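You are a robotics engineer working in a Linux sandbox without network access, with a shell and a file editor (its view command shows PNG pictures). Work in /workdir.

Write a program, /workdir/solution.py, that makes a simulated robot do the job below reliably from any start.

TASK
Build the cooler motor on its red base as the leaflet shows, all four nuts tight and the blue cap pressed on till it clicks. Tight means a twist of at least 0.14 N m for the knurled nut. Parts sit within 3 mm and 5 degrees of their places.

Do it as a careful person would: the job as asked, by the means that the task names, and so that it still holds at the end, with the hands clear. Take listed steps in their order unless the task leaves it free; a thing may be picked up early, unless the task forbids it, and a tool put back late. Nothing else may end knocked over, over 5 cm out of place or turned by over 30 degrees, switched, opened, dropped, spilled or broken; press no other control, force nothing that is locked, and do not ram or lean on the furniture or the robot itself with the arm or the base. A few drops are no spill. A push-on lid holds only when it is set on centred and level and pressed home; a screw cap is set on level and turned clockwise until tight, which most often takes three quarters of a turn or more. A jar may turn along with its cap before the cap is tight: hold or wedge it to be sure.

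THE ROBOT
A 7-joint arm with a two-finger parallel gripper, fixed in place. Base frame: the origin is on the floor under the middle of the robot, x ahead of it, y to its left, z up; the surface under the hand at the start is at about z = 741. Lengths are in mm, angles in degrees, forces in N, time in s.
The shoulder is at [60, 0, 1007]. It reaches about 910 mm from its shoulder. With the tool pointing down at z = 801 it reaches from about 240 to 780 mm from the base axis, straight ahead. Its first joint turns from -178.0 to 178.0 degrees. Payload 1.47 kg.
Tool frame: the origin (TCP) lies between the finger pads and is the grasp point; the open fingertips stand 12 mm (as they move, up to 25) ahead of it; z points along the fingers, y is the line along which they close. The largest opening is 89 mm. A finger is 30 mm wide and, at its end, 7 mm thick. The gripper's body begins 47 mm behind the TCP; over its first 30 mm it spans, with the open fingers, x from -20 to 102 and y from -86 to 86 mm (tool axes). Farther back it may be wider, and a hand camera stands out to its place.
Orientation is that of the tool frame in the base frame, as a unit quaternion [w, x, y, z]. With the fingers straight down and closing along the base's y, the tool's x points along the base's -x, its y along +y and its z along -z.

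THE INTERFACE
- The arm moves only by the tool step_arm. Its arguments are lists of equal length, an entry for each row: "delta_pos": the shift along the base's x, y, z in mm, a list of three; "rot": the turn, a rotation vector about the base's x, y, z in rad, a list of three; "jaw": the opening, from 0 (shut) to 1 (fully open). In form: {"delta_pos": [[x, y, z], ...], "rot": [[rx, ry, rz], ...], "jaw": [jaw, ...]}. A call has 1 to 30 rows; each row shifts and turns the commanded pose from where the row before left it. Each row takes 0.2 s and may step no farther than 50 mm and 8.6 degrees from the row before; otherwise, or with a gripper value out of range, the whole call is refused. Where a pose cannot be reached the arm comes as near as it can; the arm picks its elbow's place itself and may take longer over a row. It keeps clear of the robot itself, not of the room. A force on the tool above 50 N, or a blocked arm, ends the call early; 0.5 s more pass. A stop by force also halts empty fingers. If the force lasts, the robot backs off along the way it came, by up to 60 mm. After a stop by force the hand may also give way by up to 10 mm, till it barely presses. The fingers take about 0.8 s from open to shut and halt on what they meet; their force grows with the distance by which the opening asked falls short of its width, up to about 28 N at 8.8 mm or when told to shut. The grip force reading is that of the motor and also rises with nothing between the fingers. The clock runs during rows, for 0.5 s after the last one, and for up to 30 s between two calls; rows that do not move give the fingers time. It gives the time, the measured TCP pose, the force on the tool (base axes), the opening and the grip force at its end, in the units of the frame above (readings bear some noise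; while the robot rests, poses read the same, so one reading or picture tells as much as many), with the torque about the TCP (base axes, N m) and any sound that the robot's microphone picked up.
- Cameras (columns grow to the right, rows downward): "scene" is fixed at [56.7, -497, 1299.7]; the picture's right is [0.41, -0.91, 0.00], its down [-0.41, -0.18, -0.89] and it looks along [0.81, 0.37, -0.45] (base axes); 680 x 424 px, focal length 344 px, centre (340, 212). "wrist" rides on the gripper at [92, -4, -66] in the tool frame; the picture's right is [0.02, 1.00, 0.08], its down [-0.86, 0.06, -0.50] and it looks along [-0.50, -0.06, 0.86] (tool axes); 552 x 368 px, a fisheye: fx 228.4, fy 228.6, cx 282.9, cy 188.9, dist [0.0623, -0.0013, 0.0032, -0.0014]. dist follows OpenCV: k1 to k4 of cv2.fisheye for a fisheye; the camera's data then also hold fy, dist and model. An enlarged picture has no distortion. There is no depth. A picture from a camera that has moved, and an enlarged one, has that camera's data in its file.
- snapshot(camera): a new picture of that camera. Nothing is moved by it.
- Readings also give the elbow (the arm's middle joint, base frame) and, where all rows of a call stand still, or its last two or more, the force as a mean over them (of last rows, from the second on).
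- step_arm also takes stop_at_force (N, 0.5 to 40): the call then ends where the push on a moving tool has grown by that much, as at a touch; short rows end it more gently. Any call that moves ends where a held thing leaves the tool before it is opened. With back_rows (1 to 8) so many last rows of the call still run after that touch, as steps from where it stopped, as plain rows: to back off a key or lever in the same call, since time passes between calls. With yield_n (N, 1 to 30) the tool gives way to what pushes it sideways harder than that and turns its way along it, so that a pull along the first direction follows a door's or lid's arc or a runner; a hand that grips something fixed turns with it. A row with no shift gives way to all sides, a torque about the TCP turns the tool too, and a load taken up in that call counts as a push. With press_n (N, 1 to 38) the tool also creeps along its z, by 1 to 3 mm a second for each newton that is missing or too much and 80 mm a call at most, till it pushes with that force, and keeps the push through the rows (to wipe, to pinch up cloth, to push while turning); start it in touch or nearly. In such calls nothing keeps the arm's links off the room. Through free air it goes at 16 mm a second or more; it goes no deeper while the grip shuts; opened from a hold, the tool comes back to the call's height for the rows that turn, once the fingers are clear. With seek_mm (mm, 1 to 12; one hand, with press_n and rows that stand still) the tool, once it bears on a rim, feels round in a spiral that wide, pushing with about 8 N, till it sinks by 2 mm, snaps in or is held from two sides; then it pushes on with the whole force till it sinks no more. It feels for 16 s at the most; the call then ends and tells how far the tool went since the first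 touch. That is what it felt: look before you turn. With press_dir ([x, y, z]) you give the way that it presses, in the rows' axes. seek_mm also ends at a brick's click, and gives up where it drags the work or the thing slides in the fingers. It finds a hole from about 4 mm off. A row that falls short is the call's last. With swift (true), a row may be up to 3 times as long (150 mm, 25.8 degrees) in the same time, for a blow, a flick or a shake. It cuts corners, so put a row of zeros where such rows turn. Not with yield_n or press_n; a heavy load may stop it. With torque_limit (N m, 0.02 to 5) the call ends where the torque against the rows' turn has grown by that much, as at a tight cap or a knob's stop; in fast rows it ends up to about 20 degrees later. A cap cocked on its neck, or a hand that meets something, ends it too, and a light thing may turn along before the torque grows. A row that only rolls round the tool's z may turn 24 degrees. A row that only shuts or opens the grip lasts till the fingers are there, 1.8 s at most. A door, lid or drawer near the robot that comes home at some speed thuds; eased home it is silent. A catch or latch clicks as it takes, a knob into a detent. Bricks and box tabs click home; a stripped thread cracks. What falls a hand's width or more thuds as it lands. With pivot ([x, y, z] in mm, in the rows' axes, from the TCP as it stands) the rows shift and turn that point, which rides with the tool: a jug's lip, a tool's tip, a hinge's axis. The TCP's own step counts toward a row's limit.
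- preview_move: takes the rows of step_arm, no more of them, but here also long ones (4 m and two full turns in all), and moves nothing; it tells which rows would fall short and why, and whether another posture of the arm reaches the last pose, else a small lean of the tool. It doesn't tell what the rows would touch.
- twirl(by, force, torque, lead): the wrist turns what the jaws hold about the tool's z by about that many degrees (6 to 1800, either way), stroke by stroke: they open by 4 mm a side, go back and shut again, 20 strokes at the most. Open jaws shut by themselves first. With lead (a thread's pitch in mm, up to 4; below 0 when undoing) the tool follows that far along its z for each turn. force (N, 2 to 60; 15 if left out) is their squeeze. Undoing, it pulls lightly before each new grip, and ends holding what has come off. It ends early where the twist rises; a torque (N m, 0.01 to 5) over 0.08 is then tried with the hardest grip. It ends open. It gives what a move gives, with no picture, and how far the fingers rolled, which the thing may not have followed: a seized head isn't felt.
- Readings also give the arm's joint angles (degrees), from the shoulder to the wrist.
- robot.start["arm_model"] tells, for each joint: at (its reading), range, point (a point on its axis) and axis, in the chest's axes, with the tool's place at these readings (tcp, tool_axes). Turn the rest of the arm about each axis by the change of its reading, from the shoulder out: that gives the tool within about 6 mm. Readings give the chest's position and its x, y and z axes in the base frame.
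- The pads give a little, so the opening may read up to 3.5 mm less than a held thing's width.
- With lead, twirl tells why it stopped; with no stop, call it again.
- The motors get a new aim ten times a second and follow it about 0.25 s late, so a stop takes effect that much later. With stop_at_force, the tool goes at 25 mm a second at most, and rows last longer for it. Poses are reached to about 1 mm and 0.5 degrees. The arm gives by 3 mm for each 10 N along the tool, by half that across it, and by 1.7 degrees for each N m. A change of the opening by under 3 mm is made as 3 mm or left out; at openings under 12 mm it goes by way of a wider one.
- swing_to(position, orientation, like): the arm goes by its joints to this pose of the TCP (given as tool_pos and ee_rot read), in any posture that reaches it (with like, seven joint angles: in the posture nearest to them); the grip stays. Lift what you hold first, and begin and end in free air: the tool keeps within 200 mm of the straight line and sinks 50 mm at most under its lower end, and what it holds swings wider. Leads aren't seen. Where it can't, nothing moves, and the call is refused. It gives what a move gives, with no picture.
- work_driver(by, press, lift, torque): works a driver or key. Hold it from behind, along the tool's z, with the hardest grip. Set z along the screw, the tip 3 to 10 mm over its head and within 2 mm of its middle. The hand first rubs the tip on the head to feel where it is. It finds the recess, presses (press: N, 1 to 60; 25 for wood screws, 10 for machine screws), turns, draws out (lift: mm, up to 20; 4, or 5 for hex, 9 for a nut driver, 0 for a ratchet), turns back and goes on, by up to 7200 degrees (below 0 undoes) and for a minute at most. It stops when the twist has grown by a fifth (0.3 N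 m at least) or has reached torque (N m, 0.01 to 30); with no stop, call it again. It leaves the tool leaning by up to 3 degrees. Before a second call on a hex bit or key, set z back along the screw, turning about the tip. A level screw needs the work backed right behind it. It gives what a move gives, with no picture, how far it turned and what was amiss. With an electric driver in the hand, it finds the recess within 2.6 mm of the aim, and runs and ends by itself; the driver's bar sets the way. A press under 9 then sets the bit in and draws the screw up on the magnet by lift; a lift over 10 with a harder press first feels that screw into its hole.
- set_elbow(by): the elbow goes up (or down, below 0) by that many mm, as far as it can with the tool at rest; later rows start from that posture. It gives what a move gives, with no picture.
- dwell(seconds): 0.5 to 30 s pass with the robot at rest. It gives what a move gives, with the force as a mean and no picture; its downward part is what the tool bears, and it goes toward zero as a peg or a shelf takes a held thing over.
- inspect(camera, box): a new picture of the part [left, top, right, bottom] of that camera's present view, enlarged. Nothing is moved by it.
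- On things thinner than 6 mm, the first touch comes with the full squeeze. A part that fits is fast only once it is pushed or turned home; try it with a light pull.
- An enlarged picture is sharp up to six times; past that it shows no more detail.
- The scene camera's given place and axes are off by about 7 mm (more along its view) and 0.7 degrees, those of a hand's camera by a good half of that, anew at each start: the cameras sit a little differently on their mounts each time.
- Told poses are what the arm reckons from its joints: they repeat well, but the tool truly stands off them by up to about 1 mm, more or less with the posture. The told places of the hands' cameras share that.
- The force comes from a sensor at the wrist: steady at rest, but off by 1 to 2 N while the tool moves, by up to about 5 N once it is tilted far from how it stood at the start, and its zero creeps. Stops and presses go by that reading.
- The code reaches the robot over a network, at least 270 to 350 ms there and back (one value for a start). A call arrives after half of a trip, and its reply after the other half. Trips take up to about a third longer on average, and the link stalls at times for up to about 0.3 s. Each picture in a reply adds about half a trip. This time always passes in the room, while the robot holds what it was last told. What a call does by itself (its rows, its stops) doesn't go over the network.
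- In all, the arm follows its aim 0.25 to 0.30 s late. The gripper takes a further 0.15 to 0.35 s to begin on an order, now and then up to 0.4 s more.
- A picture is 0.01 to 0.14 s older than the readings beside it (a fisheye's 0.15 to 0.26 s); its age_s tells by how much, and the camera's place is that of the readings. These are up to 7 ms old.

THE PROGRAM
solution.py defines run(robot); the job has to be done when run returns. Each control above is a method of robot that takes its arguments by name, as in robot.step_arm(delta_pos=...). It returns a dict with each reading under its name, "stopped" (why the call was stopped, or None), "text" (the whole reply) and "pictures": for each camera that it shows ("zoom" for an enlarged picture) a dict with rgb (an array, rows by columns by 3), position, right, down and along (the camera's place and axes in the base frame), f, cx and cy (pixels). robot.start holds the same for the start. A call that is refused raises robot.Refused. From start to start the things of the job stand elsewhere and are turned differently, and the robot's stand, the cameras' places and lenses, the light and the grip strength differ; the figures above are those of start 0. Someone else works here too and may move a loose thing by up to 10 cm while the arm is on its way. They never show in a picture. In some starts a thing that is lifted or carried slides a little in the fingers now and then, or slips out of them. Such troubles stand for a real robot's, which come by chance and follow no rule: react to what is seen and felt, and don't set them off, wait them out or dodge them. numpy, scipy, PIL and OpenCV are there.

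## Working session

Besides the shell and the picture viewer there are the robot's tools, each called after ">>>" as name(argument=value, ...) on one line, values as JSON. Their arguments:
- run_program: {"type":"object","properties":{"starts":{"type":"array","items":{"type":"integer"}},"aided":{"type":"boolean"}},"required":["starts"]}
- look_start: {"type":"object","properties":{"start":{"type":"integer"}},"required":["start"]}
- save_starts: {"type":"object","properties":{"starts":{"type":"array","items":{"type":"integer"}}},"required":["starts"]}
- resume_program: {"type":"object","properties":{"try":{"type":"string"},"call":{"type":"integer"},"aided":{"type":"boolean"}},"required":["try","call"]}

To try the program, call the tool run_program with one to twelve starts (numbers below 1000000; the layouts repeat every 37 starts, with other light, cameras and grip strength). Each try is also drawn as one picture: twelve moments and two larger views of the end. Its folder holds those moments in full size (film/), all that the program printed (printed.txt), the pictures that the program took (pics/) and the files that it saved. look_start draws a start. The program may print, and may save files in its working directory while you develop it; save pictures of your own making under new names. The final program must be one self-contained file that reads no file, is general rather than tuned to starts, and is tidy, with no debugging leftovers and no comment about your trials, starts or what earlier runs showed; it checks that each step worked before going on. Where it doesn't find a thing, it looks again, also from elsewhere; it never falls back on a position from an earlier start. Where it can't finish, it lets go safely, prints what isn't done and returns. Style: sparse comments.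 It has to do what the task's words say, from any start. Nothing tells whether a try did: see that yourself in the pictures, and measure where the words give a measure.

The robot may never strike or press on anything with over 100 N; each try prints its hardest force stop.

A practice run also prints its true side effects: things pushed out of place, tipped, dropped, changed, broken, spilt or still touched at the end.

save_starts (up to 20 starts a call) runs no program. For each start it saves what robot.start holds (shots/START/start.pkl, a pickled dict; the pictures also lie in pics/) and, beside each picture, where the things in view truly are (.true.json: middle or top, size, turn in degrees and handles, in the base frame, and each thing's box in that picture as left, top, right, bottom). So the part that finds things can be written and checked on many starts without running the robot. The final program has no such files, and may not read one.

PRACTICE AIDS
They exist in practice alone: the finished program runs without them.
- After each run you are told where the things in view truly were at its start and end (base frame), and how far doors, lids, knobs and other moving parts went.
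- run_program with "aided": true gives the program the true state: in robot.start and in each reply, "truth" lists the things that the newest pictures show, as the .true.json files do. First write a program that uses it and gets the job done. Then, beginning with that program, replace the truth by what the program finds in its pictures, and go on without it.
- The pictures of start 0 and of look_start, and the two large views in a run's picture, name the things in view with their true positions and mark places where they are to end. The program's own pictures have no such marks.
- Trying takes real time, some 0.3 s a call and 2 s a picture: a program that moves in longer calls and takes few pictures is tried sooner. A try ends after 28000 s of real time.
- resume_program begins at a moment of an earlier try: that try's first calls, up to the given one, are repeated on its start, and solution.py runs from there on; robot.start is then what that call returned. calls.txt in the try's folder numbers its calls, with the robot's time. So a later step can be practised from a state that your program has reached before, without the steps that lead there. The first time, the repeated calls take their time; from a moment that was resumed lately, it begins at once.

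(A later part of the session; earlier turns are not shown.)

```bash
        self.travel(tool.shifted((part.height - part.grip + 8 if thing.pose.tilt < 45 else 25) * UP))
        if arm.feel(tool.p, 5, 4):
            log("touched", arm.tool.p - tool.p)
            if arm.tool.p[2] > tool.p[2] + 3:
                raise Lost(f"something is in the way of the {kind}")
        held = self.spot(thing, 3).inverse() @ thing.pose
        shape = shape_of(kind, thing.pose)
        if thing.pose.tilt > 45 or kind == "stator":
            side = held.R[:, 2 if thing.pose.tilt > 45 else np.abs(held.R[0]).argmax()]
            held = held.turned(aligning(side, unit(side * (1, 0, 1))), shape.middle)
        held.p[1] -= held(shape.middle)[1]
        self.load = Thing(kind, held)
        self.things.remove(thing)
        arm.grip(0)
        log("grip", arm.width, arm.reply["grasp_force"], arm.force, held.p)
        if not self.holding():
            raise Lost(f"the fingers did not close on the {kind}")
        self.load.shape = shape
        self.load.seen = self.in_hand(held)
        arm.lift(45)
        return grasp

    def fetch(self, kind):
        """Ends with a part of this kind upright in the upright hand; far or lying parts are moved first."""
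        for _ in range(4):
            for thing in self.loose(kind):
                if thing.pose.tilt > 45 and kind not in ("rotor", "cap") and thing.pose.R[:, 2] @ (thing.pose.p - SHOULDER) > 0:
                    thing.pose = thing.pose.spun(180, (0, 0, PARTS[kind].height / 2))
            plans = [(grasp.merit, i) for i, grasp in enumerate(map(self.plan_grasp, self.loose(kind))) if grasp]
            if not plans:
                raise Lost(f"no {kind} is found within reach")
            thing = self.loose(kind)[max(plans)[1]]
            grasp = self.pick(thing)
            if not grasp.lean and thing.pose.tilt < 45:
                return
            self.set_down(thing.pose.tilt > 45 and not grasp.righting)
        raise Trouble(f"the {kind} would not stand up")

    def free_places(self, kind, count=12):
        """Open places on the table within easy reach, the best first."""
        columns = self.columns()
        places = np.array([at_height(SHOULDER + r * along(a), self.table) for r in range(440, 660, 20) for a in range(-45, 46, 3)])
        gaps = np.linalg.norm(places[:, None, :2] - columns[:, :2], axis=2) - columns[:, 2] - 0.5 * (columns[:, 3] - self.table)
        room = 110 if kind == "rotor" else PARTS[kind].radius + 55
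        merit = np.minimum(gaps.min(1), room) - 0.03 * np.linalg.norm(places - self.arm.tool.p, axis=1)
        return list(places[np.argsort(-merit)[:count]])

    def plan_set_down(self, lying):
        """The tool's pose at which the load rests on a free place, and the part's pose there."""
        kind, held = self.load.kind, self.load.pose
        stands = self.loose("stand") if kind == "rotor" and not lying else []
        tilt, height = LYING[kind][1:3] if lying else (0, 0)
        axis = self.arm.aim.R @ held.R[:, 2]
        R0 = aligning(axis, turn(UP, heading(axis)) @ turn((0, 1, 0), tilt) @ UP) @ self.arm.aim.R
        columns, best = self.columns(*stands), (-np.inf, None)
        for place in [stand.pose.p + UP for stand in stands] + self.free_places(kind):
            for spin in range(-140, 141, 10):
                R = turn(UP, azimuth(place) + spin - heading(R0[:, 0])) @ R0
                tool = Pose(place + height * self.scale * UP - R @ held.p, R)
                tool = tool.shifted(at_height(place - (tool @ held)([0, 0, PARTS[kind].height / 2]), 0))
                if stretch(tool.p + 75 * UP, R) > 630:
                    continue
                merit = min(clearance(hand_balls(tool, self.opening(kind), self.arm.mount), columns), 10) - abs(spin) / 100
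                if lying:
                    askew = wrap(heading(-R @ held.R[:, 2]) - azimuth(place), 360 if kind in ("rotor", "cap") else 180)
                    merit -= max(0, abs(askew) - 25) / 15
                best = max(best, (merit, tool), key=lambda option: option[0])
            if best[0] > 5:
                break
        if best[1] is None:
            raise Trouble(f"there is no place to set the {kind} down")
        return best[1]

    def set_down(self, lying=False):
        arm, load = self.arm, self.load
        tool = self.plan_set_down(lying)
        self.travel(tool.shifted(35 * UP))
        try:
            self.check_load()
            tool = self.plan_set_down(lying)
        except Trouble:
            if not self.holding():
                raise
        if norm(tool.p + 35 * UP - arm.aim.p) > 15:
            self.travel(tool.shifted(35 * UP))
        arm.follow(tool.shifted((25 if load.kind == "rotor" else 12) * UP))
        arm.feel(tool.p - UP, 3, 2)
        log("set down", (tool @ load.pose).p, arm.tool.p - tool.p, arm.reply["joint angles"], arm.force)
        self.let_go()
        self.things.append(Thing(load.kind, tool @ load.pose))
        if lying or tool.R[2, 2] < -0.99 or load.kind != "rotor":
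            arm.lift(45)
        else:
            arm.go(arm.aim.p - 50 * tool.R[:, 2], step=20)

    def let_go(self):
        self.arm.grip(min(FULL_OPEN, max(self.arm.width, PARTS[self.load.kind].width * self.scale) + 7))
        self.load = None


# ---------------------------------------------------------------- building the motor

TIGHT = 0.19
NUT_GRIP = 6.0


class Job(Handling):
    def locate_base(self):
        solids = [(0, 0, r, z0, z1) for name, r, z0, z1 in (("stator", 46, 39, 57), ("fan", 51, 117, 122)) if name in self.done]
        shape = Shape([PLATE_EDGES, STUD_TIPS], solids=solids)
        view = self.arm.look(self.base([0, 0, 70]), 80)
        for reach, turns in ((3, [0]), (10, range(-44, 45, 2))):
            _, found = search(view, shape, [self.base.spun(a) for a in turns], reach)
            found = fit([view], shape, found, [3, 3, 0, 0, 0, 3, 0], reach=1.5)
            note("base", view, shape, found, self.base)
            if found.score > 0.45:
                self.base = found
                return True
        return False

    def hover(self, R):
        """Puts the camera over the motor and takes the base's pose afresh."""
        for again in (False, True):
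            if again:
                found = self.find_base(self.survey(), [self.scale])
                self.base = upright(found.p, self.base.yaw + wrap(found.yaw - self.base.yaw, 90), self.scale)
            self.view_from_above(self.base.p, R)
            if self.locate_base():
                return
        raise Trouble("the base is not where it was")

    def locate_tip(self, guide, k):
        """Where the top of a stud or of the shaft is."""
        guess = Pose(self.axis(k, STUD_TOP if guide == "stud" else SHAFT_TOP), s=self.scale)
        reach = 1.2 if guide == "stud" else 8
        view = self.arm.look(guess.p, 10 + reach)
        found = fit([view], SHAPES[guide], search(view, SHAPES[guide], [guess], reach)[1], [3, 3, 0, 0, 0, 0, 0.02], reach=0.5)
        note(guide, view, SHAPES[guide], found, guess)
        return found.p if found.score > SEEN else guess.p

    def working_axes(self, k):
        """The upright tool, turned so that its fingers stay clear of the studs and the shaft."""
        outward = azimuth(self.base.p)
        if k is None:
            return tool_axes(outward + wrap(self.base.yaw - outward, 90))
        diagonal = heading(self.axis(k) - self.base.p)
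        turns = (-25, 0, 25, 152, 208) if "rotor" in self.done else (0, 90, 180, 270)
        return tool_axes(outward + min((wrap(diagonal + a - outward) for a in turns), key=abs))

    def fitting_axes(self, k):
        """The tool's axes at which the load stands upright and square to the base."""
        held, period = self.load.pose, PARTS[self.load.kind].period
        R = tool_axes(azimuth(self.base.p)) if period else self.working_axes(k)
        R = aligning(R @ held.R[:, 2], UP) @ R
        return turn(UP, wrap(self.base.yaw - heading(R @ held.R[:, 0]), period)) @ R if period else R

    def insert(self, step, k):
        """Leads the held part down its guide and lets it go there."""
        arm = self.arm
        self.hover(self.fitting_axes(k))
        entry = self.axis(k) if step.guide == "seat" else self.locate_tip(step.guide, k)
        centre = entry if step.guide == "stud" or "upper bearing" in self.done else self.axis(k)
        self.check_load()
        R, held = self.fitting_axes(k), self.load.pose
        offset = R @ held.p

        def place(level):
            share = np.clip((step.mouth - 6 - level) / 20, 0, 1)
            return at_height(entry + share * (centre - entry), self.height(level)) - offset

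        above = Pose(place(step.mouth + 4), R)
        arm.follow(self.overhead(above), above)
        levels = [level for level in (step.mouth - 6, step.mouth - 26) if level > step.release and entry is not centre]
        seeks = 0
        for level in levels + [step.release - 1.2]:
            while True:
                stopped = arm.feel(place(level), 8)
                if not self.holding():
                    raise Lost(f"the {step.kind} left the fingers")
                reached = self.level((arm.tool @ held).p)
                log("down", stopped, level, reached, (arm.tool.p - place(level))[:2], arm.force)
                if reached < level + 2.5:
                    break
                seeks += 1
                if seeks > 2:
                    raise Trouble(f"the {step.kind} does not go down")
                arm.press(12 * seeks, seek_mm=3)
                log("SEEK", self.level((arm.tool @ held).p), (arm.tool.p - place(level))[:2], arm.force, arm.reply["stopped"])
                if self.level((arm.tool @ held).p) < reached - 1.5:
                    entry = centre = (arm.tool @ held).p
                if self.level((arm.tool @ held).p) < level + 2.5:
                    break
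            if self.level((arm.tool @ held).p) < step.release + 1.3:
                break
        if step.kind != "nut":
            self.let_go()
        return centre

    def press_home(self, step, centre):
        """Pushes the part down with the fingertips; gives how far it then stands above its place."""
        arm, part = self.arm, PARTS[step.kind]
        straddle = step.guide == "shaft" and step.kind != "cap"
        width = {"stator": 56, "bracket": 32}.get(step.kind, 14.5 * straddle) * self.scale
        top = at_height(centre, self.height(step.home + part.height) + finger_tip(width))
        over = top + (step.release - step.home + 7) * UP
        if arm.aim.p[2] < over[2] + 5:
            arm.go(at_height(arm.aim.p, over[2] + 5))
        arm.grip(width)
        arm.go(at_height(over, arm.aim.p[2]), self.working_axes(None))
        arm.feel(top - UP, 6)
        log("touch", arm.tool.p - top, arm.force)
        arm.press(37)
        log("pressed", arm.tool.p - top, arm.force, arm.reply["text"].split("\n")[11:])
        gap = arm.tool.p[2] - top[2]
        arm.lift(15)
        log("lifted", arm.tool.p - top, arm.force)
        return gap

    def tighten(self, k, centre):
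        """Runs the nut down in long strokes, then tightens it slowly with the fingers away from the shaft."""
        arm, step, s = self.arm, STEPS["nut"], self.scale
        width = PARTS["nut"].width * s
        outward = azimuth(centre)
        clear = outward + wrap(heading(centre - self.base.p) - outward, 180)

        def hand(level):
            return at_height(centre, self.height(level + NUT_GRIP) + finger_tip(width))

        level = self.level((arm.tool @ self.load.pose).p)
        by = lean_and_yaw(arm.aim)[1] - (outward - 150)
        stopped = arm.roll(outward - 150, arm.aim.p - by / 360 * s * UP, torque_limit=0.12)
        log("first", by, stopped, arm.tool.p - hand(level), arm.force, arm.twist, arm.width, arm.reply["joint angles"])
        level -= by / 360
        self.load = None
        for stroke in range(12):
            arm.grip(width + 6)
            arm.roll(outward + 150, hand(level))
            if True:
                self.offset_in_place(step, k)
            arm.grip(0)
            log("regrip", arm.tool.p - hand(level), arm.force, arm.twist, arm.width, arm.reply["joint angles"])
            level -= 300 / 360
            stopped = arm.roll(outward - 150, hand(level), 23 if level > step.home + 1 else 8, torque_limit=0.12)
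            log("stroke", level, stopped, arm.tool.p - hand(level), arm.force, arm.twist, arm.width, arm.reply["joint angles"])
            if stopped:
                break
        for stroke in range(2):
            arm.grip(width + 6)
            arm.roll(clear + 55, hand(level))
            self.offset_in_place(step, k)
            arm.grip(0)
            log("regrip", arm.tool.p - hand(level), arm.force, arm.twist, arm.width, arm.reply["joint angles"])
            stopped = arm.roll(clear - 55, hand(level), 2.5, torque_limit=TIGHT)
            log("final", stopped, arm.tool.p - hand(level), arm.force, arm.twist, arm.width, arm.reply["joint angles"])
        arm.grip(width + 7)

    def offset_in_place(self, step, k):
        """How far above its place the camera sees the part on its guide; None if it isn't there."""
        part, shape = PARTS[step.kind], SHAPES[step.kind]
        guess = upright(self.axis(k, step.home), self.base.yaw, self.scale)
        view = self.arm.look(guess([0, 0, part.height * 0.6]), max(part.radius, part.height * 0.42) + 12)
        _, found = search(view, shape, [guess.shifted(z * UP) for z in np.arange(-2, 9, 0.5)], 0.3)
        found = fit([view], shape, found, [0.1, 0.1, 3, 0, 0, 1, 0])
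        note("fitted " + step.kind, view, shape, found, guess)
        return found.p[2] - guess.p[2] if found.score > SEEN else None

    def fit_part(self, name, k):
        step = STEPS[name]
        for attempt in range(3):
            try:
                self.fetch(step.kind)
                break
            except Lost as trouble:
                log("TROUBLE", trouble)
                self.look_again()
        centre = self.insert(step, k)
        if step.kind == "nut":
            self.tighten(k, centre)
        if step.kind in ("bearing", "cap"):
            self.press_home(step, centre)
        self.arm.lift(55)
        self.offset_in_place(step, k)
        self.done.append(name)

    def steps(self):
        studs = sorted(range(4), key=lambda k: -norm(self.axis(k) - SHOULDER))
        return [(name, k) for name, step in STEPS.items() for k in (studs if step.guide == "stud" else [None])]
EOF
python3 - <<'EOF'
s=open('/workdir/src/a_geom.py').read()
s=s.replace('''    @property
    def yaw(self):''','''    def turned(self, R, about):
        """Turned by R round one of its own points."""
        pivot = self(about)
        return Pose(pivot + R @ (self.p - pivot), R @ self.R, self.s)

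    def spun(self, degrees, about=(0, 0, 0), axis=UP):
        return self.turned(turn(axis, degrees), about)

    @property
    def yaw(self):''').replace('''        self.s = s
''','''        self.s = s
        self.score = self.share = 0.0
''')
open('/workdir/src/a_geom.py','w').write(s)
s=open('/workdir/src/b_fit.py').read()
s=s.replace("    pose.score = pose.share = 0.0\n","")
open('/workdir/src/b_fit.py','w').write(s)
s=open('/workdir/dev/tail.py').read()
s=s.replace("def packv(v): return dict(pic=dict(rgb=v.rgb.astype('u1'),","KEPT=[]\ndef keep(tag,views): KEPT.append((tag,views))\ndef packv(v): return dict(pic=dict(rgb=v.rgb.astype('u1'),")
s=s.replace("'rot',np","'s %.3f'%(found.s/guess.s),'rot',np")
s=s.replace("""            for key in o:
                if 'sound' in key or 'heard' in key or 'microphone' in key: log('   SOUND',key,o[key])
""","""            extra={a:b for a,b in o.items() if b is not None and a not in ('time','tool_pos','ee_rot','wrist_force','mean force','torque','grip_width','grasp_force','joint angles','elbow','chest position','chest axes','text','pictures','truth')}
            if extra: log('     *',extra)
""")
s=s.replace("    job=Job(Spy(robot)); states={}\n","    job=Job(Spy(robot)); states={}; log(time.strftime('%X'))\n")
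s=s.replace("    pickle.dump(NOTES,","    log(time.strftime('%X'),'cpu',time.process_time()); pickle.dump([(t,[packv(v) for v in vs]) for t,vs in KEPT],open('kept.pkl','wb'))\n    pickle.dump(NOTES,")
open('/workdir/dev/tail.py','w').write(s)
EOF
dev/mk.sh 2; df -h /workdir | tail -1; du -sh runs; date
```

```text
/dev/vda        252G  2.0G   80G   3% /
567M	runs
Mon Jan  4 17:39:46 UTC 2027
```

>>> run_program(starts=[0,2,3,4], aided=true)

```text
start 0: the program ran to its end; ended at 109 s after 49 calls; force stops 0; side effects: none; picture: runs/012_start0/film.png
truly, at the start (base frame, mm): motor base middle [597.0, -34.0, 793.0], turned -88.0 degrees; sealed bearing middle [785.0, 108.0, 746.0], turned -67.0 degrees; sealed bearing middle [722.0, 193.0, 746.0], turned -78.0 degrees; stud spacer middle [576.0, 204.0, 764.0], turned -118.0 degrees; stud spacer middle [550.0, 153.0, 764.0], turned 134.0 degrees; stud spacer middle [573.0, 112.0, 764.0], turned -122.0 degrees; stud spacer middle [546.0, 93.0, 764.0], turned 80.0 degrees; stud spacer middle [600.0, 196.0, 764.0], turned 86.0 degrees; stud spacer middle [623.0, 168.0, 764.0], turned 132.0 degrees; stud spacer middle [601.0, 108.0, 764.0], turned 9.0 degrees; stud spacer middle [599.0, 78.0, 764.0], turned 132.0 degrees; rewound stator middle [531.0, -167.0, 762.0], turned -93.0 degrees; motor rotor middle [522.0, -324.0, 806.0], turned -114.0 degrees; bearing bracket middle [673.0, -199.0, 748.0], turned -123.0 degrees; shaft sleeve middle [751.0, 147.0, 750.0], turned -81.0 degrees; cooling fan middle [672.0, -339.0, 751.0], turned -68.0 degrees
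truly, at the end (base frame, mm): motor base middle [597.0, -34.0, 793.0], turned -88.0 degrees; sealed bearing middle [785.0, 108.0, 746.0], turned -67.0 degrees; sealed bearing middle [722.0, 193.0, 746.0], turned -78.0 degrees; stud spacer middle [576.0, 204.0, 764.0], turned -118.0 degrees; stud spacer middle [550.0, 153.0, 764.0], turned 134.0 degrees; stud spacer middle [573.0, 112.0, 764.0], turned -122.0 degrees; stud spacer middle [546.0, 93.0, 764.0], turned 80.0 degrees; stud spacer middle [600.0, 196.0, 764.0], turned 86.0 degrees; stud spacer middle [623.0, 168.0, 764.0], turned 132.0 degrees; stud spacer middle [601.0, 108.0, 764.0], turned 9.0 degrees; stud spacer middle [599.0, 78.0, 764.0], turned 132.0 degrees; rewound stator middle [531.0, -167.0, 762.0], turned -93.0 degrees; motor rotor middle [522.0, -324.0, 806.0], turned -114.0 degrees; bearing bracket middle [673.0, -199.0, 748.0], turned -123.0 degrees; shaft sleeve middle [751.0, 147.0, 750.0], turned -81.0 degrees; cooling fan middle [672.0, -339.0, 751.0], turned -68.0 degrees

start 2: the program ran to its end; ended at 150 s after 68 calls; force stops 0; side effects: the hand isn't clear of wm base; picture: runs/012_start2/film.png
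truly, at the start (base frame, mm): motor base middle [641.0, -14.0, 791.0], turned -119.0 degrees; sealed bearing middle [740.0, 70.0, 742.0], turned -89.0 degrees; sealed bearing middle [811.0, 125.0, 742.0], turned -79.0 degrees; stud spacer middle [467.0, 232.0, 761.0], turned -68.0 degrees; stud spacer middle [468.0, 192.0, 761.0], turned 148.0 degrees; stud spacer middle [471.0, 166.0, 761.0], turned -115.0 degrees; stud spacer middle [477.0, 124.0, 761.0], turned -98.0 degrees; stud spacer middle [515.0, 245.0, 761.0], turned -11.0 degrees; stud spacer middle [542.0, 207.0, 761.0], turned 164.0 degrees; stud spacer middle [511.0, 145.0, 761.0], turned 179.0 degrees; stud spacer middle [511.0, 109.0, 761.0], turned -55.0 degrees; rewound stator middle [557.0, -206.0, 758.0], turned -104.0 degrees; motor rotor middle [582.0, -355.0, 805.0], turned -83.0 degrees; bearing bracket middle [710.0, -193.0, 744.0], turned -73.0 degrees; shaft sleeve middle [689.0, 154.0, 746.0], turned -99.0 degrees; cooling fan middle [793.0, -332.0, 748.0], turned -92.0 degrees
truly, at the end (base frame, mm): motor base middle [641.0, -14.0, 791.0], turned -119.0 degrees; sealed bearing middle [641.0, -14.0, 761.0], turned -154.0 degrees; sealed bearing middle [811.0, 125.0, 742.0], turned -79.0 degrees; stud spacer middle [467.0, 232.0, 761.0], turned -68.0 degrees; stud spacer middle [468.0, 192.0, 761.0], turned 148.0 degrees; stud spacer middle [471.0, 166.0, 761.0], turned -115.0 degrees; stud spacer middle [477.0, 124.0, 761.0], turned -98.0 degrees; stud spacer middle [515.0, 245.0, 761.0], turned -11.0 degrees; stud spacer middle [542.0, 207.0, 761.0], turned 164.0 degrees; stud spacer middle [511.0, 145.0, 761.0], turned 179.0 degrees; stud spacer middle [511.0, 109.0, 761.0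], turned -55.0 degrees; rewound stator middle [557.0, -206.0, 758.0], turned -104.0 degrees; motor rotor middle [582.0, -355.0, 805.0], turned -83.0 degrees; bearing bracket middle [710.0, -193.0, 744.0], turned -73.0 degrees; shaft sleeve middle [689.0, 154.0, 746.0], turned -99.0 degrees; knurled nut middle [713.0, 256.0, 743.0], turned -113.0 degrees

start 3: the program ran to its end; ended at 107 s after 49 calls; force stops 0; side effects: none; picture: runs/012_start3/film.png
truly, at the start (base frame, mm): motor base middle [595.0, -3.0, 790.0], turned -80.0 degrees; sealed bearing middle [755.0, 12.0, 745.0], turned -78.0 degrees; sealed bearing middle [780.0, 80.0, 745.0], turned -103.0 degrees; stud spacer middle [554.0, 270.0, 762.0], turned 144.0 degrees; stud spacer middle [558.0, 238.0, 762.0], turned -119.0 degrees; stud spacer middle [554.0, 191.0, 762.0], turned -23.0 degrees; stud spacer middle [557.0, 144.0, 762.0], turned 39.0 degrees; stud spacer middle [587.0, 256.0, 762.0], turned -101.0 degrees; stud spacer middle [596.0, 195.0, 762.0], turned 126.0 degrees; stud spacer middle [587.0, 167.0, 762.0], turned -141.0 degrees; stud spacer middle [597.0, 140.0, 762.0], turned -48.0 degrees; rewound stator middle [485.0, -161.0, 760.0], turned -49.0 degrees; motor rotor middle [621.0, -309.0, 804.0], turned 152.0 degrees; bearing bracket middle [714.0, -344.0, 747.0], turned -87.0 degrees; shaft sleeve middle [656.0, 229.0, 748.0], turned -75.0 degrees; cooling fan middle [754.0, -153.0, 750.0], turned -64.0 degrees
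truly, at the end (base frame, mm): motor base middle [595.0, -3.0, 790.0], turned -80.0 degrees; sealed bearing middle [755.0, 12.0, 745.0], turned -78.0 degrees; sealed bearing middle [780.0, 80.0, 745.0], turned -103.0 degrees; stud spacer middle [554.0, 270.0, 762.0], turned 144.0 degrees; stud spacer middle [558.0, 238.0, 762.0], turned -119.0 degrees; stud spacer middle [554.0, 191.0, 762.0], turned -23.0 degrees; stud spacer middle [557.0, 144.0, 762.0], turned 39.0 degrees; stud spacer middle [587.0, 256.0, 762.0], turned -101.0 degrees; stud spacer middle [596.0, 195.0, 762.0], turned 126.0 degrees; stud spacer middle [587.0, 167.0, 762.0], turned -141.0 degrees; stud spacer middle [597.0, 140.0, 762.0], turned -48.0 degrees; rewound stator middle [485.0, -161.0, 760.0], turned -49.0 degrees; motor rotor middle [621.0, -309.0, 804.0], turned 152.0 degrees; bearing bracket middle [714.0, -344.0, 747.0], turned -87.0 degrees; shaft sleeve middle [656.0, 229.0, 748.0], turned -75.0 degrees; cooling fan middle [754.0, -153.0, 750.0], turned -64.0 degrees

start 4: the program ran to its end; ended at 145 s after 68 calls; force stops 0; side effects: the hand isn't clear of wm base; picture: runs/012_start4/film.png
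truly, at the start (base frame, mm): motor base middle [665.0, 37.0, 800.0], turned -92.0 degrees; sealed bearing middle [691.0, 133.0, 754.0], turned -96.0 degrees; sealed bearing middle [701.0, 207.0, 754.0], turned -86.0 degrees; stud spacer middle [506.0, 253.0, 772.0], turned -141.0 degrees; stud spacer middle [520.0, 230.0, 772.0], turned -160.0 degrees; stud spacer middle [530.0, 164.0, 772.0], turned -160.0 degrees; stud spacer middle [534.0, 137.0, 772.0], turned -58.0 degrees; stud spacer middle [543.0, 286.0, 772.0], turned 139.0 degrees; stud spacer middle [543.0, 221.0, 772.0], turned 10.0 degrees; stud spacer middle [552.0, 199.0, 772.0], turned -2.0 degrees; stud spacer middle [555.0, 156.0, 772.0], turned -27.0 degrees; rewound stator middle [521.0, -137.0, 769.0], turned -94.0 degrees; motor rotor middle [505.0, -258.0, 813.0], turned -72.0 degrees; bearing bracket middle [678.0, -317.0, 756.0], turned -83.0 degrees; shaft sleeve middle [748.0, 248.0, 757.0], turned -109.0 degrees; cooling fan middle [766.0, -128.0, 759.0], turned -79.0 degrees
truly, at the end (base frame, mm): motor base middle [665.0, 38.0, 800.0], turned -92.0 degrees; sealed bearing middle [691.0, 133.0, 754.0], turned -96.0 degrees; sealed bearing middle [665.0, 38.0, 772.0], turned -106.0 degrees; stud spacer middle [506.0, 253.0, 772.0], turned -141.0 degrees; stud spacer middle [520.0, 230.0, 772.0], turned -160.0 degrees; stud spacer middle [530.0, 164.0, 772.0], turned -160.0 degrees; stud spacer middle [534.0, 137.0, 772.0], turned -58.0 degrees; stud spacer middle [543.0, 286.0, 772.0], turned 139.0 degrees; stud spacer middle [543.0, 221.0, 772.0], turned 10.0 degrees; stud spacer middle [552.0, 199.0, 772.0], turned -2.0 degrees; stud spacer middle [555.0, 156.0, 772.0],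 turned -27.0 degrees; rewound stator middle [521.0, -137.0, 769.0], turned -94.0 degrees; motor rotor middle [505.0, -258.0, 813.0], turned -72.0 degrees; bearing bracket middle [678.0, -317.0, 756.0], turned -83.0 degrees; shaft sleeve middle [748.0, 248.0, 757.0], turned -109.0 degrees; cooling fan middle [766.0, -128.0, 759.0], turned -79.0 degrees
```

```bash
cd /workdir; for i in 0 2 4 3; do cat runs/012_start$i/log.txt | grep -v '\^^\|~~~' | cut -c1-900 | sed "s/'//g"; done
```

```text
[1 0s 1r]      * {taken: }
[1 0s 1r] 17:40:12
[2 2s 2r]      * {"joints allow a turn about the tools z of": [360.0, -80.0]}
[3 3s 3r]      * {"joints allow a turn about the tools z of": [360.0, -80.0]}
[4 4s 4r]      * {"joints allow a turn about the tools z of": [360.0, -80.0]}
[6 8s 7r]      * {2.87 times; it has an f, cx and cy of its own: }
[7 11s 9r]      * {"joints allow a turn about the tools z of": [220.0, -180.0]}
[8 11s 11r]      * {2.90 times; it has an f, cx and cy of its own: }
[9 11s 12r]      * {2.52 times; it has an f, cx and cy of its own: }
[10 15s 14r]      * {"joints allow a turn about the tools z of": [230.0, -140.0]}
[11 15s 15r]      * {2.74 times; it has an f, cx and cy of its own: }
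[12 15s 16r]      * {2.26 times; it has an f, cx and cy of its own: }
[13 19s 18r]      * {"joints allow a turn about the tools z of": [200.0, -170.0]}
[14 19s 19r]      * {2.73 times; it has an f, cx and cy of its own: }
[15 19s 20r]      * {2.89 times; it has an f, cx and cy of its own: }
[16 23s 22r]      * {"joints allow a turn about the tools z of": [170.0, -210.0]}
[17 23s 23r]      * {2.65 times; it has an f, cx and cy of its own: }
[18 23s 24r]      * {2.63 times; it has an f, cx and cy of its own: }
[19 26s 26r]      * {"joints allow a turn about the tools z of": [120.0, -230.0]}
[20 26s 27r]      * {2.71 times; it has an f, cx and cy of its own: }
[21 26s 28r]      * {2.79 times; it has an f, cx and cy of its own: }
[24 37s 46r]      * {2.28 times; it has an f, cx and cy of its own: }
[27 41s 49r]      * {2.66 times; it has an f, cx and cy of its own: }
[30 46s 52r]      * {3.66 times; it has an f, cx and cy of its own: }
[33 51s 56r]      * {3.89 times; it has an f, cx and cy of its own: }
[36 54s 59r]      * {3.08 times; it has an f, cx and cy of its own: }
[39 59s 63r]      * {2.49 times; it has an f, cx and cy of its own: }
[42 63s 66r]      * {2.98 times; it has an f, cx and cy of its own: }
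[45 69s 71r]      * {1.90 times; it has an f, cx and cy of its own: }
[45 69s 75r] calibrated [1.26 2.42 4.21] [597.52 -33.72 742.69] 1.722 1.009 0.104
[45 69s 81r] leaflet [[807.0, -193.0], [843.0, 216.0]]
[45 69s 154r] things [(board, 584, 153, 0.72), (stand, 510, -383, 0.93), (fan, 672, -339, 0.67), (stator, 531, -167, 0.88), (bracket, 673, -199, 0.82), (rotor, 522, -324, 0.85), (bearing, 784, 108, 0.9), (bearing, 721, 194, 0.9), (nut, 740, 43, 0.95), (nut, 691, 288, 0.94), (nut, 714, 128, 0.94), (nut, 689, 57, 0.94), (cap, 727, -26, 0.57), (spacer, 601, 108, 0.92), (spacer, 546, 94, 0.9), (spacer, 598, 79, 0.88), (spacer, 549, 154, 0.87), (spacer, 573, 113, 0.87), (spacer, 622, 169, 0.77), (spacer, 575, 204, 0.76), (spacer, 599, 197, 0.72), (sleeve, 750, 147, 0.72)] {}
[46 101s 170r] ===== lower bearing None
[46 101s 170r] pick bearing [721.32 193.7  742.69] 0 12.5 -3.675 0 False
[47 106s 173r]      * {"joints allow a turn about the tools z of": [160.0, -220.0]}
[48 106s 174r]      * {8.64 times; it has an f, cx and cy of its own: }
[48 106s 174r]   #0 spot bearing score 0.82 share 1.00 d(tool) [ 0.48  0.31 -0.  ] s 1.000 rot [-0.  0.  0.]
[49 108s 175r]      * {"joints allow a turn about the tools z of": [160.0, -200.0]}
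[49 108s 175r] Traceback (most recent call last):
  File "solution.py", line 1422, in run
    job.fit_part(name,k)
  File "solution.py", line 1364, in fit_part
    self.fetch(step.kind)
  File "solution.py", line 1126, in fetch
    grasp = self.pick(thing)
  File "solution.py", line 1094, in pick
    self.travel(tool.shifted((part.height - part.grip + 8 if thing.pose.tilt < 45 else 25) * UP))
  File "solution.py", line 866, in travel
    arm.follow(*[goal.shifted(50 * UP)] * aside, goal)
TypeError: cant multiply sequence by non-int of type numpy.bool

[49 108s 175r] 17:43:05 cpu 50.026
[1 0s 1r]      * {taken: }
[1 0s 1r] 17:40:12
[2 2s 2r]      * {"joints allow a turn about the tools z of": [30.0, -310.0]}
[3 3s 3r]      * {"joints allow a turn about the tools z of": [30.0, -310.0]}
[4 4s 4r]      * {"joints allow a turn about the tools z of": [30.0, -310.0]}
[6 8s 7r]      * {2.70 times; it has an f, cx and cy of its own: }
[7 12s 9r]      * {"joints allow a turn about the tools z of": [220.0, -180.0]}
[8 12s 10r]      * {2.62 times; it has an f, cx and cy of its own: }
[9 12s 11r]      * {2.57 times; it has an f, cx and cy of its own: }
[10 16s 13r]      * {"joints allow a turn about the tools z of": [230.0, -140.0]}
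[11 16s 14r]      * {2.54 times; it has an f, cx and cy of its own: }
[12 16s 15r]      * {2.40 times; it has an f, cx and cy of its own: }
[13 20s 17r]      * {"joints allow a turn about the tools z of": [200.0, -170.0]}
[14 20s 18r]      * {2.60 times; it has an f, cx and cy of its own: }
[15 20s 19r]      * {2.72 times; it has an f, cx and cy of its own: }
[16 24s 21r]      * {"joints allow a turn about the tools z of": [170.0, -210.0]}
[17 24s 23r]      * {2.56 times; it has an f, cx and cy of its own: }
[18 24s 24r]      * {2.26 times; it has an f, cx and cy of its own: }
[19 28s 26r]      * {"joints allow a turn about the tools z of": [120.0, -230.0]}
[20 28s 27r]      * {2.68 times; it has an f, cx and cy of its own: }
[21 28s 28r]      * {2.46 times; it has an f, cx and cy of its own: }
[24 39s 45r]      * {2.43 times; it has an f, cx and cy of its own: }
[27 44s 49r]      * {2.57 times; it has an f, cx and cy of its own: }
[30 48s 52r]      * {3.52 times; it has an f, cx and cy of its own: }
[33 53s 56r]      * {3.51 times; it has an f, cx and cy of its own: }
[36 57s 59r]      * {2.73 times; it has an f, cx and cy of its own: }
[39 62s 63r]      * {2.27 times; it has an f, cx and cy of its own: }
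[42 67s 67r]      * {2.90 times; it has an f, cx and cy of its own: }
[45 73s 72r]      * {1.92 times; it has an f, cx and cy of its own: }
[45 73s 76r] calibrated [3.   0.57 0.03] [641.55 -14.17 737.89] 60.493 1.038 0.118
[45 73s 81r] leaflet [[846.0, -240.0], [846.0, 166.0]]
[45 73s 147r] things [(board, 506, 172, 0.77), (stand, 582, -356, 0.71), (fan, 794, -332, 0.96), (stator, 557, -206, 0.82), (bracket, 710, -193, 0.81), (rotor, 583, -356, 0.65), (bearing, 811, 126, 0.94), (bearing, 741, 70, 0.91), (nut, 714, 256, 0.95), (nut, 652, 232, 0.94), (nut, 744, 125, 0.94), (nut, 813, 228, 0.92), (cap, 784, -32, 0.81), (spacer, 516, 245, 0.96), (spacer, 512, 145, 0.93), (spacer, 512, 108, 0.93), (spacer, 478, 124, 0.92), (spacer, 468, 232, 0.85), (spacer, 469, 192, 0.84), (spacer, 472, 166, 0.83), (spacer, 542, 207, 0.81), (sleeve, 690, 154, 0.71)] {}
[46 105s 160r] ===== lower bearing None
[46 105s 161r] pick bearing [740.97  70.24 737.89] 0 12.25 35.889 0 False
[47 110s 164r]      * {"joints allow a turn about the tools z of": [220.0, -160.0]}
[48 110s 165r]      * {8.47 times; it has an f, cx and cy of its own: }
[48 110s 165r]   #0 spot bearing score 0.64 share 1.00 d(tool) [0.04 0.28 0.  ] s 1.000 rot [ 0. -0.  0.]
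[49 113s 166r]      * {"joints allow a turn about the tools z of": [210.0, -150.0]}
[50 115s 168r]      * {"joints allow a turn about the tools z of": [220.0, -160.0]}
[51 117s 169r]      * {"joints allow a turn about the tools z of": [220.0, -160.0]}
[52 117s 169r]      * {5.92 times; it has an f, cx and cy of its own: }
[52 117s 169r]   #1 spot bearing score 0.82 share 1.00 d(tool) [-0.21 -0.11  0.  ] s 1.000 rot [ 0. -0.  0.]
[53 119s 171r]      * {"joints allow a turn about the tools z of": [220.0, -160.0]}
[53 119s 171r] grip 31.3 28.3 [-0.1  0.4 -0.6] [-0.16 -0.01 28.76]
[54 119s 172r]      * {5.45 times; it has an f, cx and cy of its own: }
[54 119s 172r]   #2 hand bearing score 0.87 share 0.96 d(tool) [-0.23  0.07  0.47] s 1.000 rot [-0.01  0.08  0.  ]
[55 122s 175r]      * {"joints allow a turn about the tools z of": [220.0, -160.0]}
[56 127s 180r]      * {"joints allow a turn about the tools z of": [140.0, -210.0]}
[57 127s 181r]      * {2.26 times; it has an f, cx and cy of its own: }
[57 127s 181r]   #3 base score 0.73 share 1.00 d(tool) [-0.22 -0.1   0.  ] s 1.000 rot [-0.  0. -0.]
[58 127s 182r]      * {5.45 times; it has an f, cx and cy of its own: }
[58 127s 182r]   #4 hand bearing score 0.85 share 0.96 d(tool) [ 0.   -0.03 -0.  ] s 1.000 rot [-0.01 -0.02 -0.  ]
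[59 132s 186r]      * {"joints allow a turn about the tools z of": [180.0, -230.0]}
[60 134s 188r]      * {"joints allow a turn about the tools z of": [180.0, -230.0]}
[60 134s 188r] down False 22.6 23.948 [-0.41 -0.03] [-1.2  0.8  2.4]
[61 136s 190r]      * {"joints allow a turn about the tools z of": [180.0, -230.0]}
[62 138s 191r]      * {"joints allow a turn about the tools z of": [180.0, -230.0]}
[63 139s 192r]      * {"joints allow a turn about the tools z of": [180.0, -230.0]}
[64 141s 193r]      * {"joints allow a turn about the tools z of": [180.0, -230.0]}
[65 143s 195r]      * {stopped: "stopped in row 6: the force on the tool changed by as much as was asked; the commanded pose now lies on the rows line, as far along as the tool got", "joints allow a turn about the tools z of": [180.0, -230.0], stopped in row 6: "the force on the tool changed by as much as was asked; the commanded pose now lies on the rows line, as far along as the tool got"}
[65 143s 195r] touch [ 0.19 -0.32  4.88] [-0.3  0.7  0.5]
[66 145s 200r]      * {"joints allow a turn about the tools z of": [180.0, -230.0]}
[66 145s 200r] pressed [ 0.59 -0.02 -1.32] [-19.6   1.4  37.5] [chest position: [-1.0, 0.1, 1007.0], chest axes: [[1.0, 0.0, 0.0013], [0.0, 1.0, 0.0], [-0.0013, 0.0, 1.0]]]
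[67 147s 207r]      * {"joints allow a turn about the tools z of": [180.0, -230.0]}
[68 149s 210r]      * {"joints allow a turn about the tools z of": [180.0, -230.0]}
[68 149s 210r] Traceback (most recent call last):
  File "solution.py", line 1422, in run
    job.fit_part(name,k)
  File "solution.py", line 1373, in fit_part
    self.press_home(step, centre)
  File "solution.py", line 1308, in press_home
    arm.lift(15)
  File "solution.py", line 538, in lift
    self.follow(within_reach(self.aim.shifted(by * UP)), step=step)
  File "solution.py", line 532, in follow
    raise Trouble(f"the arm stopped on its way: {stopped or out of reach}")
<run_path>.Trouble: the arm stopped on its way: out of reach

[68 149s 210r] 17:43:41 cpu 49.787
[1 0s 1r]      * {taken: }
[1 0s 1r] 17:40:12
[2 2s 2r]      * {"joints allow a turn about the tools z of": [320.0, -30.0]}
[3 3s 3r]      * {"joints allow a turn about the tools z of": [320.0, -30.0]}
[4 4s 4r]      * {"joints allow a turn about the tools z of": [320.0, -30.0]}
[6 8s 7r]      * {2.75 times; it has an f, cx and cy of its own: }
[7 12s 9r]      * {"joints allow a turn about the tools z of": [220.0, -180.0]}
[8 12s 10r]      * {2.62 times; it has an f, cx and cy of its own: }
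[9 12s 11r]      * {2.69 times; it has an f, cx and cy of its own: }
[10 15s 13r]      * {"joints allow a turn about the tools z of": [230.0, -140.0]}
[11 15s 14r]      * {2.59 times; it has an f, cx and cy of its own: }
[12 15s 15r]      * {2.59 times; it has an f, cx and cy of its own: }
[13 19s 17r]      * {"joints allow a turn about the tools z of": [200.0, -170.0]}
[14 19s 18r]      * {2.68 times; it has an f, cx and cy of its own: }
[15 19s 19r]      * {2.70 times; it has an f, cx and cy of its own: }
[16 23s 21r]      * {"joints allow a turn about the tools z of": [170.0, -210.0]}
[17 23s 22r]      * {2.69 times; it has an f, cx and cy of its own: }
[18 23s 23r]      * {2.24 times; it has an f, cx and cy of its own: }
[19 27s 25r]      * {"joints allow a turn about the tools z of": [120.0, -250.0]}
[20 27s 26r]      * {2.78 times; it has an f, cx and cy of its own: }
[21 27s 27r]      * {2.42 times; it has an f, cx and cy of its own: }
[24 37s 44r]      * {2.54 times; it has an f, cx and cy of its own: }
[27 42s 48r]      * {2.74 times; it has an f, cx and cy of its own: }
[30 47s 51r]      * {3.58 times; it has an f, cx and cy of its own: }
[33 51s 55r]      * {3.56 times; it has an f, cx and cy of its own: }
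[36 55s 58r]      * {2.70 times; it has an f, cx and cy of its own: }
[39 60s 62r]      * {2.36 times; it has an f, cx and cy of its own: }
[42 64s 66r]      * {3.01 times; it has an f, cx and cy of its own: }
[45 70s 70r]      * {1.94 times; it has an f, cx and cy of its own: }
[45 70s 74r] calibrated [ 4.59 -1.23  1.05] [664.75  37.09 747.55] -2.112 0.976 0.154
[45 70s 80r] leaflet [[845.0, -214.0], [806.0, 223.0]]
[45 70s 135r] things [(board, 535, 206, 0.67), (stand, 504, -258, 0.73), (fan, 766, -128, 0.95), (stator, 521, -137, 0.86), (bracket, 677, -318, 0.83), (rotor, 505, -258, 0.46), (bearing, 691, 133, 0.91), (bearing, 701, 206, 0.87), (nut, 769, 127, 0.9), (nut, 618, 201, 0.89), (nut, 775, 189, 0.88), (nut, 682, 325, 0.84), (cap, 646, 125, 0.79), (spacer, 542, 220, 0.94), (spacer, 520, 229, 0.93), (spacer, 555, 155, 0.89), (spacer, 506, 252, 0.89), (spacer, 543, 286, 0.88), (spacer, 533, 136, 0.85), (spacer, 552, 198, 0.83), (spacer, 530, 163, 0.83), (sleeve, 748, 247, 0.66)] {}
[46 102s 150r] ===== lower bearing None
[46 102s 152r] pick bearing [700.98 206.12 747.55] 0 13.0 17.826 0 False
[47 107s 155r]      * {"joints allow a turn about the tools z of": [180.0, -190.0]}
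[48 107s 155r]      * {8.56 times; it has an f, cx and cy of its own: }
[48 107s 155r]   #0 spot bearing score 0.69 share 1.00 d(tool) [-0.43 -0.78 -0.  ] s 1.000 rot [-0. -0.  0.]
[49 110s 157r]      * {"joints allow a turn about the tools z of": [180.0, -190.0]}
[50 113s 158r]      * {"joints allow a turn about the tools z of": [190.0, -190.0]}
[51 114s 159r]      * {"joints allow a turn about the tools z of": [190.0, -190.0]}
[52 114s 160r]      * {5.77 times; it has an f, cx and cy of its own: }
[52 114s 160r]   #1 spot bearing score 0.79 share 1.00 d(tool) [ 0.33  0.25 -0.  ] s 1.000 rot [ 0.   -0.    0.01]
[53 117s 162r]      * {"joints allow a turn about the tools z of": [190.0, -190.0]}
[53 117s 162r] grip 29.7 27.7 [0.1 0.  0.3] [ 0.44 -0.   29.25]
[54 117s 163r]      * {5.31 times; it has an f, cx and cy of its own: }
[54 117s 163r]   #2 hand bearing score 0.85 share 0.97 d(tool) [-0.6   0.04  0.7 ] s 1.000 rot [ 0.02 -0.12 -0.  ]
[55 120s 166r]      * {"joints allow a turn about the tools z of": [190.0, -190.0]}
[56 124s 170r]      * {"joints allow a turn about the tools z of": [170.0, -180.0]}
[57 124s 171r]      * {2.31 times; it has an f, cx and cy of its own: }
[57 124s 172r]   #3 base score 0.74 share 1.00 d(tool) [-0.19 -0.07  0.  ] s 1.000 rot [0. 0. 0.]
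[58 124s 173r]      * {5.31 times; it has an f, cx and cy of its own: }
[58 124s 173r]   #4 hand bearing score 0.87 share 0.97 d(tool) [-0.1  -0.04  0.13] s 1.000 rot [ 0.02 -0.01 -0.  ]
[59 128s 176r]      * {"joints allow a turn about the tools z of": [200.0, -210.0]}
[60 130s 178r]      * {"joints allow a turn about the tools z of": [200.0, -210.0]}
[60 130s 178r] down False 22.6 24.175 [-0.13  0.11] [-0.7  0.   2.4]
[61 131s 179r]      * {"joints allow a turn about the tools z of": [200.0, -210.0]}
[62 133s 181r]      * {"joints allow a turn about the tools z of": [200.0, -210.0]}
[63 135s 182r]      * {"joints allow a turn about the tools z of": [200.0, -210.0]}
[64 136s 182r]      * {"joints allow a turn about the tools z of": [200.0, -210.0]}
[65 139s 184r]      * {stopped: "stopped in row 6: the force on the tool changed by as much as was asked; the commanded pose now lies on the rows line, as far along as the tool got", "joints allow a turn about the tools z of": [200.0, -210.0], stopped in row 6: "the force on the tool changed by as much as was asked; the commanded pose now lies on the rows line, as far along as the tool got"}
[65 139s 184r] touch [-0.16  0.43  5.02] [-0.8  0.   0.6]
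[66 141s 187r]      * {"joints allow a turn about the tools z of": [200.0, -210.0]}
[66 141s 187r] pressed [3.24 0.43 0.22] [-22.6  -1.2  37.2] [chest position: [-1.2, -0.2, 1006.9], chest axes: [[1.0, 0.0, 0.0014], [0.0, 1.0, 0.0001], [-0.0014, -0.0001, 1.0]]]
[67 143s 190r]      * {"joints allow a turn about the tools z of": [200.0, -210.0]}
[68 145s 192r]      * {"joints allow a turn about the tools z of": [200.0, -210.0]}
[68 145s 192r] Traceback (most recent call last):
  File "solution.py", line 1422, in run
    job.fit_part(name,k)
  File "solution.py", line 1373, in fit_part
    self.press_home(step, centre)
  File "solution.py", line 1308, in press_home
    arm.lift(15)
  File "solution.py", line 538, in lift
    self.follow(within_reach(self.aim.shifted(by * UP)), step=step)
  File "solution.py", line 532, in follow
    raise Trouble(f"the arm stopped on its way: {stopped or out of reach}")
<run_path>.Trouble: the arm stopped on its way: out of reach

[68 145s 192r] 17:43:22 cpu 47.792
[1 0s 1r]      * {taken: }
[1 0s 1r] 17:40:11
[2 2s 2r]      * {"joints allow a turn about the tools z of": [320.0, -50.0]}
[3 3s 3r]      * {"joints allow a turn about the tools z of": [320.0, -50.0]}
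[4 4s 3r]      * {"joints allow a turn about the tools z of": [320.0, -50.0]}
[6 8s 7r]      * {2.78 times; it has an f, cx and cy of its own: }
[7 11s 9r]      * {"joints allow a turn about the tools z of": [220.0, -180.0]}
[8 11s 10r]      * {2.72 times; it has an f, cx and cy of its own: }
[9 11s 12r]      * {2.51 times; it has an f, cx and cy of its own: }
[10 15s 13r]      * {"joints allow a turn about the tools z of": [230.0, -140.0]}
[11 15s 14r]      * {2.67 times; it has an f, cx and cy of its own: }
[12 15s 15r]      * {2.36 times; it has an f, cx and cy of its own: }
[13 18s 17r]      * {"joints allow a turn about the tools z of": [200.0, -170.0]}
[14 18s 18r]      * {2.69 times; it has an f, cx and cy of its own: }
[15 18s 19r]      * {2.65 times; it has an f, cx and cy of its own: }
[16 22s 21r]      * {"joints allow a turn about the tools z of": [170.0, -210.0]}
[17 22s 22r]      * {2.63 times; it has an f, cx and cy of its own: }
[18 22s 23r]      * {2.50 times; it has an f, cx and cy of its own: }
[19 26s 25r]      * {"joints allow a turn about the tools z of": [120.0, -250.0]}
[20 26s 26r]      * {2.66 times; it has an f, cx and cy of its own: }
[21 26s 27r]      * {2.59 times; it has an f, cx and cy of its own: }
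[24 36s 44r]      * {2.43 times; it has an f, cx and cy of its own: }
[27 40s 48r]      * {2.69 times; it has an f, cx and cy of its own: }
[30 45s 51r]      * {3.52 times; it has an f, cx and cy of its own: }
[33 50s 55r]      * {3.76 times; it has an f, cx and cy of its own: }
[36 53s 58r]      * {2.88 times; it has an f, cx and cy of its own: }
[39 58s 61r]      * {2.48 times; it has an f, cx and cy of its own: }
[42 62s 65r]      * {2.90 times; it has an f, cx and cy of its own: }
[45 68s 69r]      * {1.91 times; it has an f, cx and cy of its own: }
[45 68s 71r] calibrated [-0.35 -0.9  -2.02] [595.3   -3.65 740.78] 9.802 0.97 0.102
[45 68s 77r] leaflet [[871.0, -330.0], [850.0, 77.0]]
[45 68s 152r] things [(board, 581, 199, 0.76), (stand, 621, -309, 0.66), (fan, 753, -154, 0.96), (stator, 485, -161, 0.83), (bracket, 714, -344, 0.87), (rotor, 622, -309, 0.75), (bearing, 780, 80, 0.94), (bearing, 755, 11, 0.92), (nut, 817, 12, 0.95), (nut, 800, 278, 0.94), (nut, 688, 112, 0.94), (nut, 714, 197, 0.93), (cap, 741, 164, 0.77), (spacer, 554, 270, 0.98), (spacer, 558, 238, 0.95), (spacer, 597, 139, 0.93), (spacer, 557, 144, 0.91), (spacer, 587, 256, 0.88), (spacer, 554, 191, 0.83), (spacer, 596, 195, 0.83), (spacer, 587, 167, 0.81), (sleeve, 656, 228, 0.73)] {}
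[46 100s 168r] ===== lower bearing None
[46 100s 169r] pick bearing [754.53  11.45 740.78] 0 13.0 0.945 0 False
[47 104s 171r]      * {"joints allow a turn about the tools z of": [190.0, -190.0]}
[48 104s 172r]      * {8.58 times; it has an f, cx and cy of its own: }
[48 104s 172r]   #0 spot bearing score 0.82 share 1.00 d(tool) [ 0.27 -0.29  0.  ] s 1.000 rot [-0. -0.  0.]
[49 107s 173r]      * {"joints allow a turn about the tools z of": [180.0, -180.0]}
[49 107s 173r] Traceback (most recent call last):
  File "solution.py", line 1422, in run
    job.fit_part(name,k)
  File "solution.py", line 1364, in fit_part
    self.fetch(step.kind)
  File "solution.py", line 1126, in fetch
    grasp = self.pick(thing)
  File "solution.py", line 1094, in pick
    self.travel(tool.shifted((part.height - part.grip + 8 if thing.pose.tilt < 45 else 25) * UP))
  File "solution.py", line 866, in travel
    arm.follow(*[goal.shifted(50 * UP)] * aside, goal)
TypeError: cant multiply sequence by non-int of type numpy.bool

[49 107s 173r] 17:43:03 cpu 49.419
```

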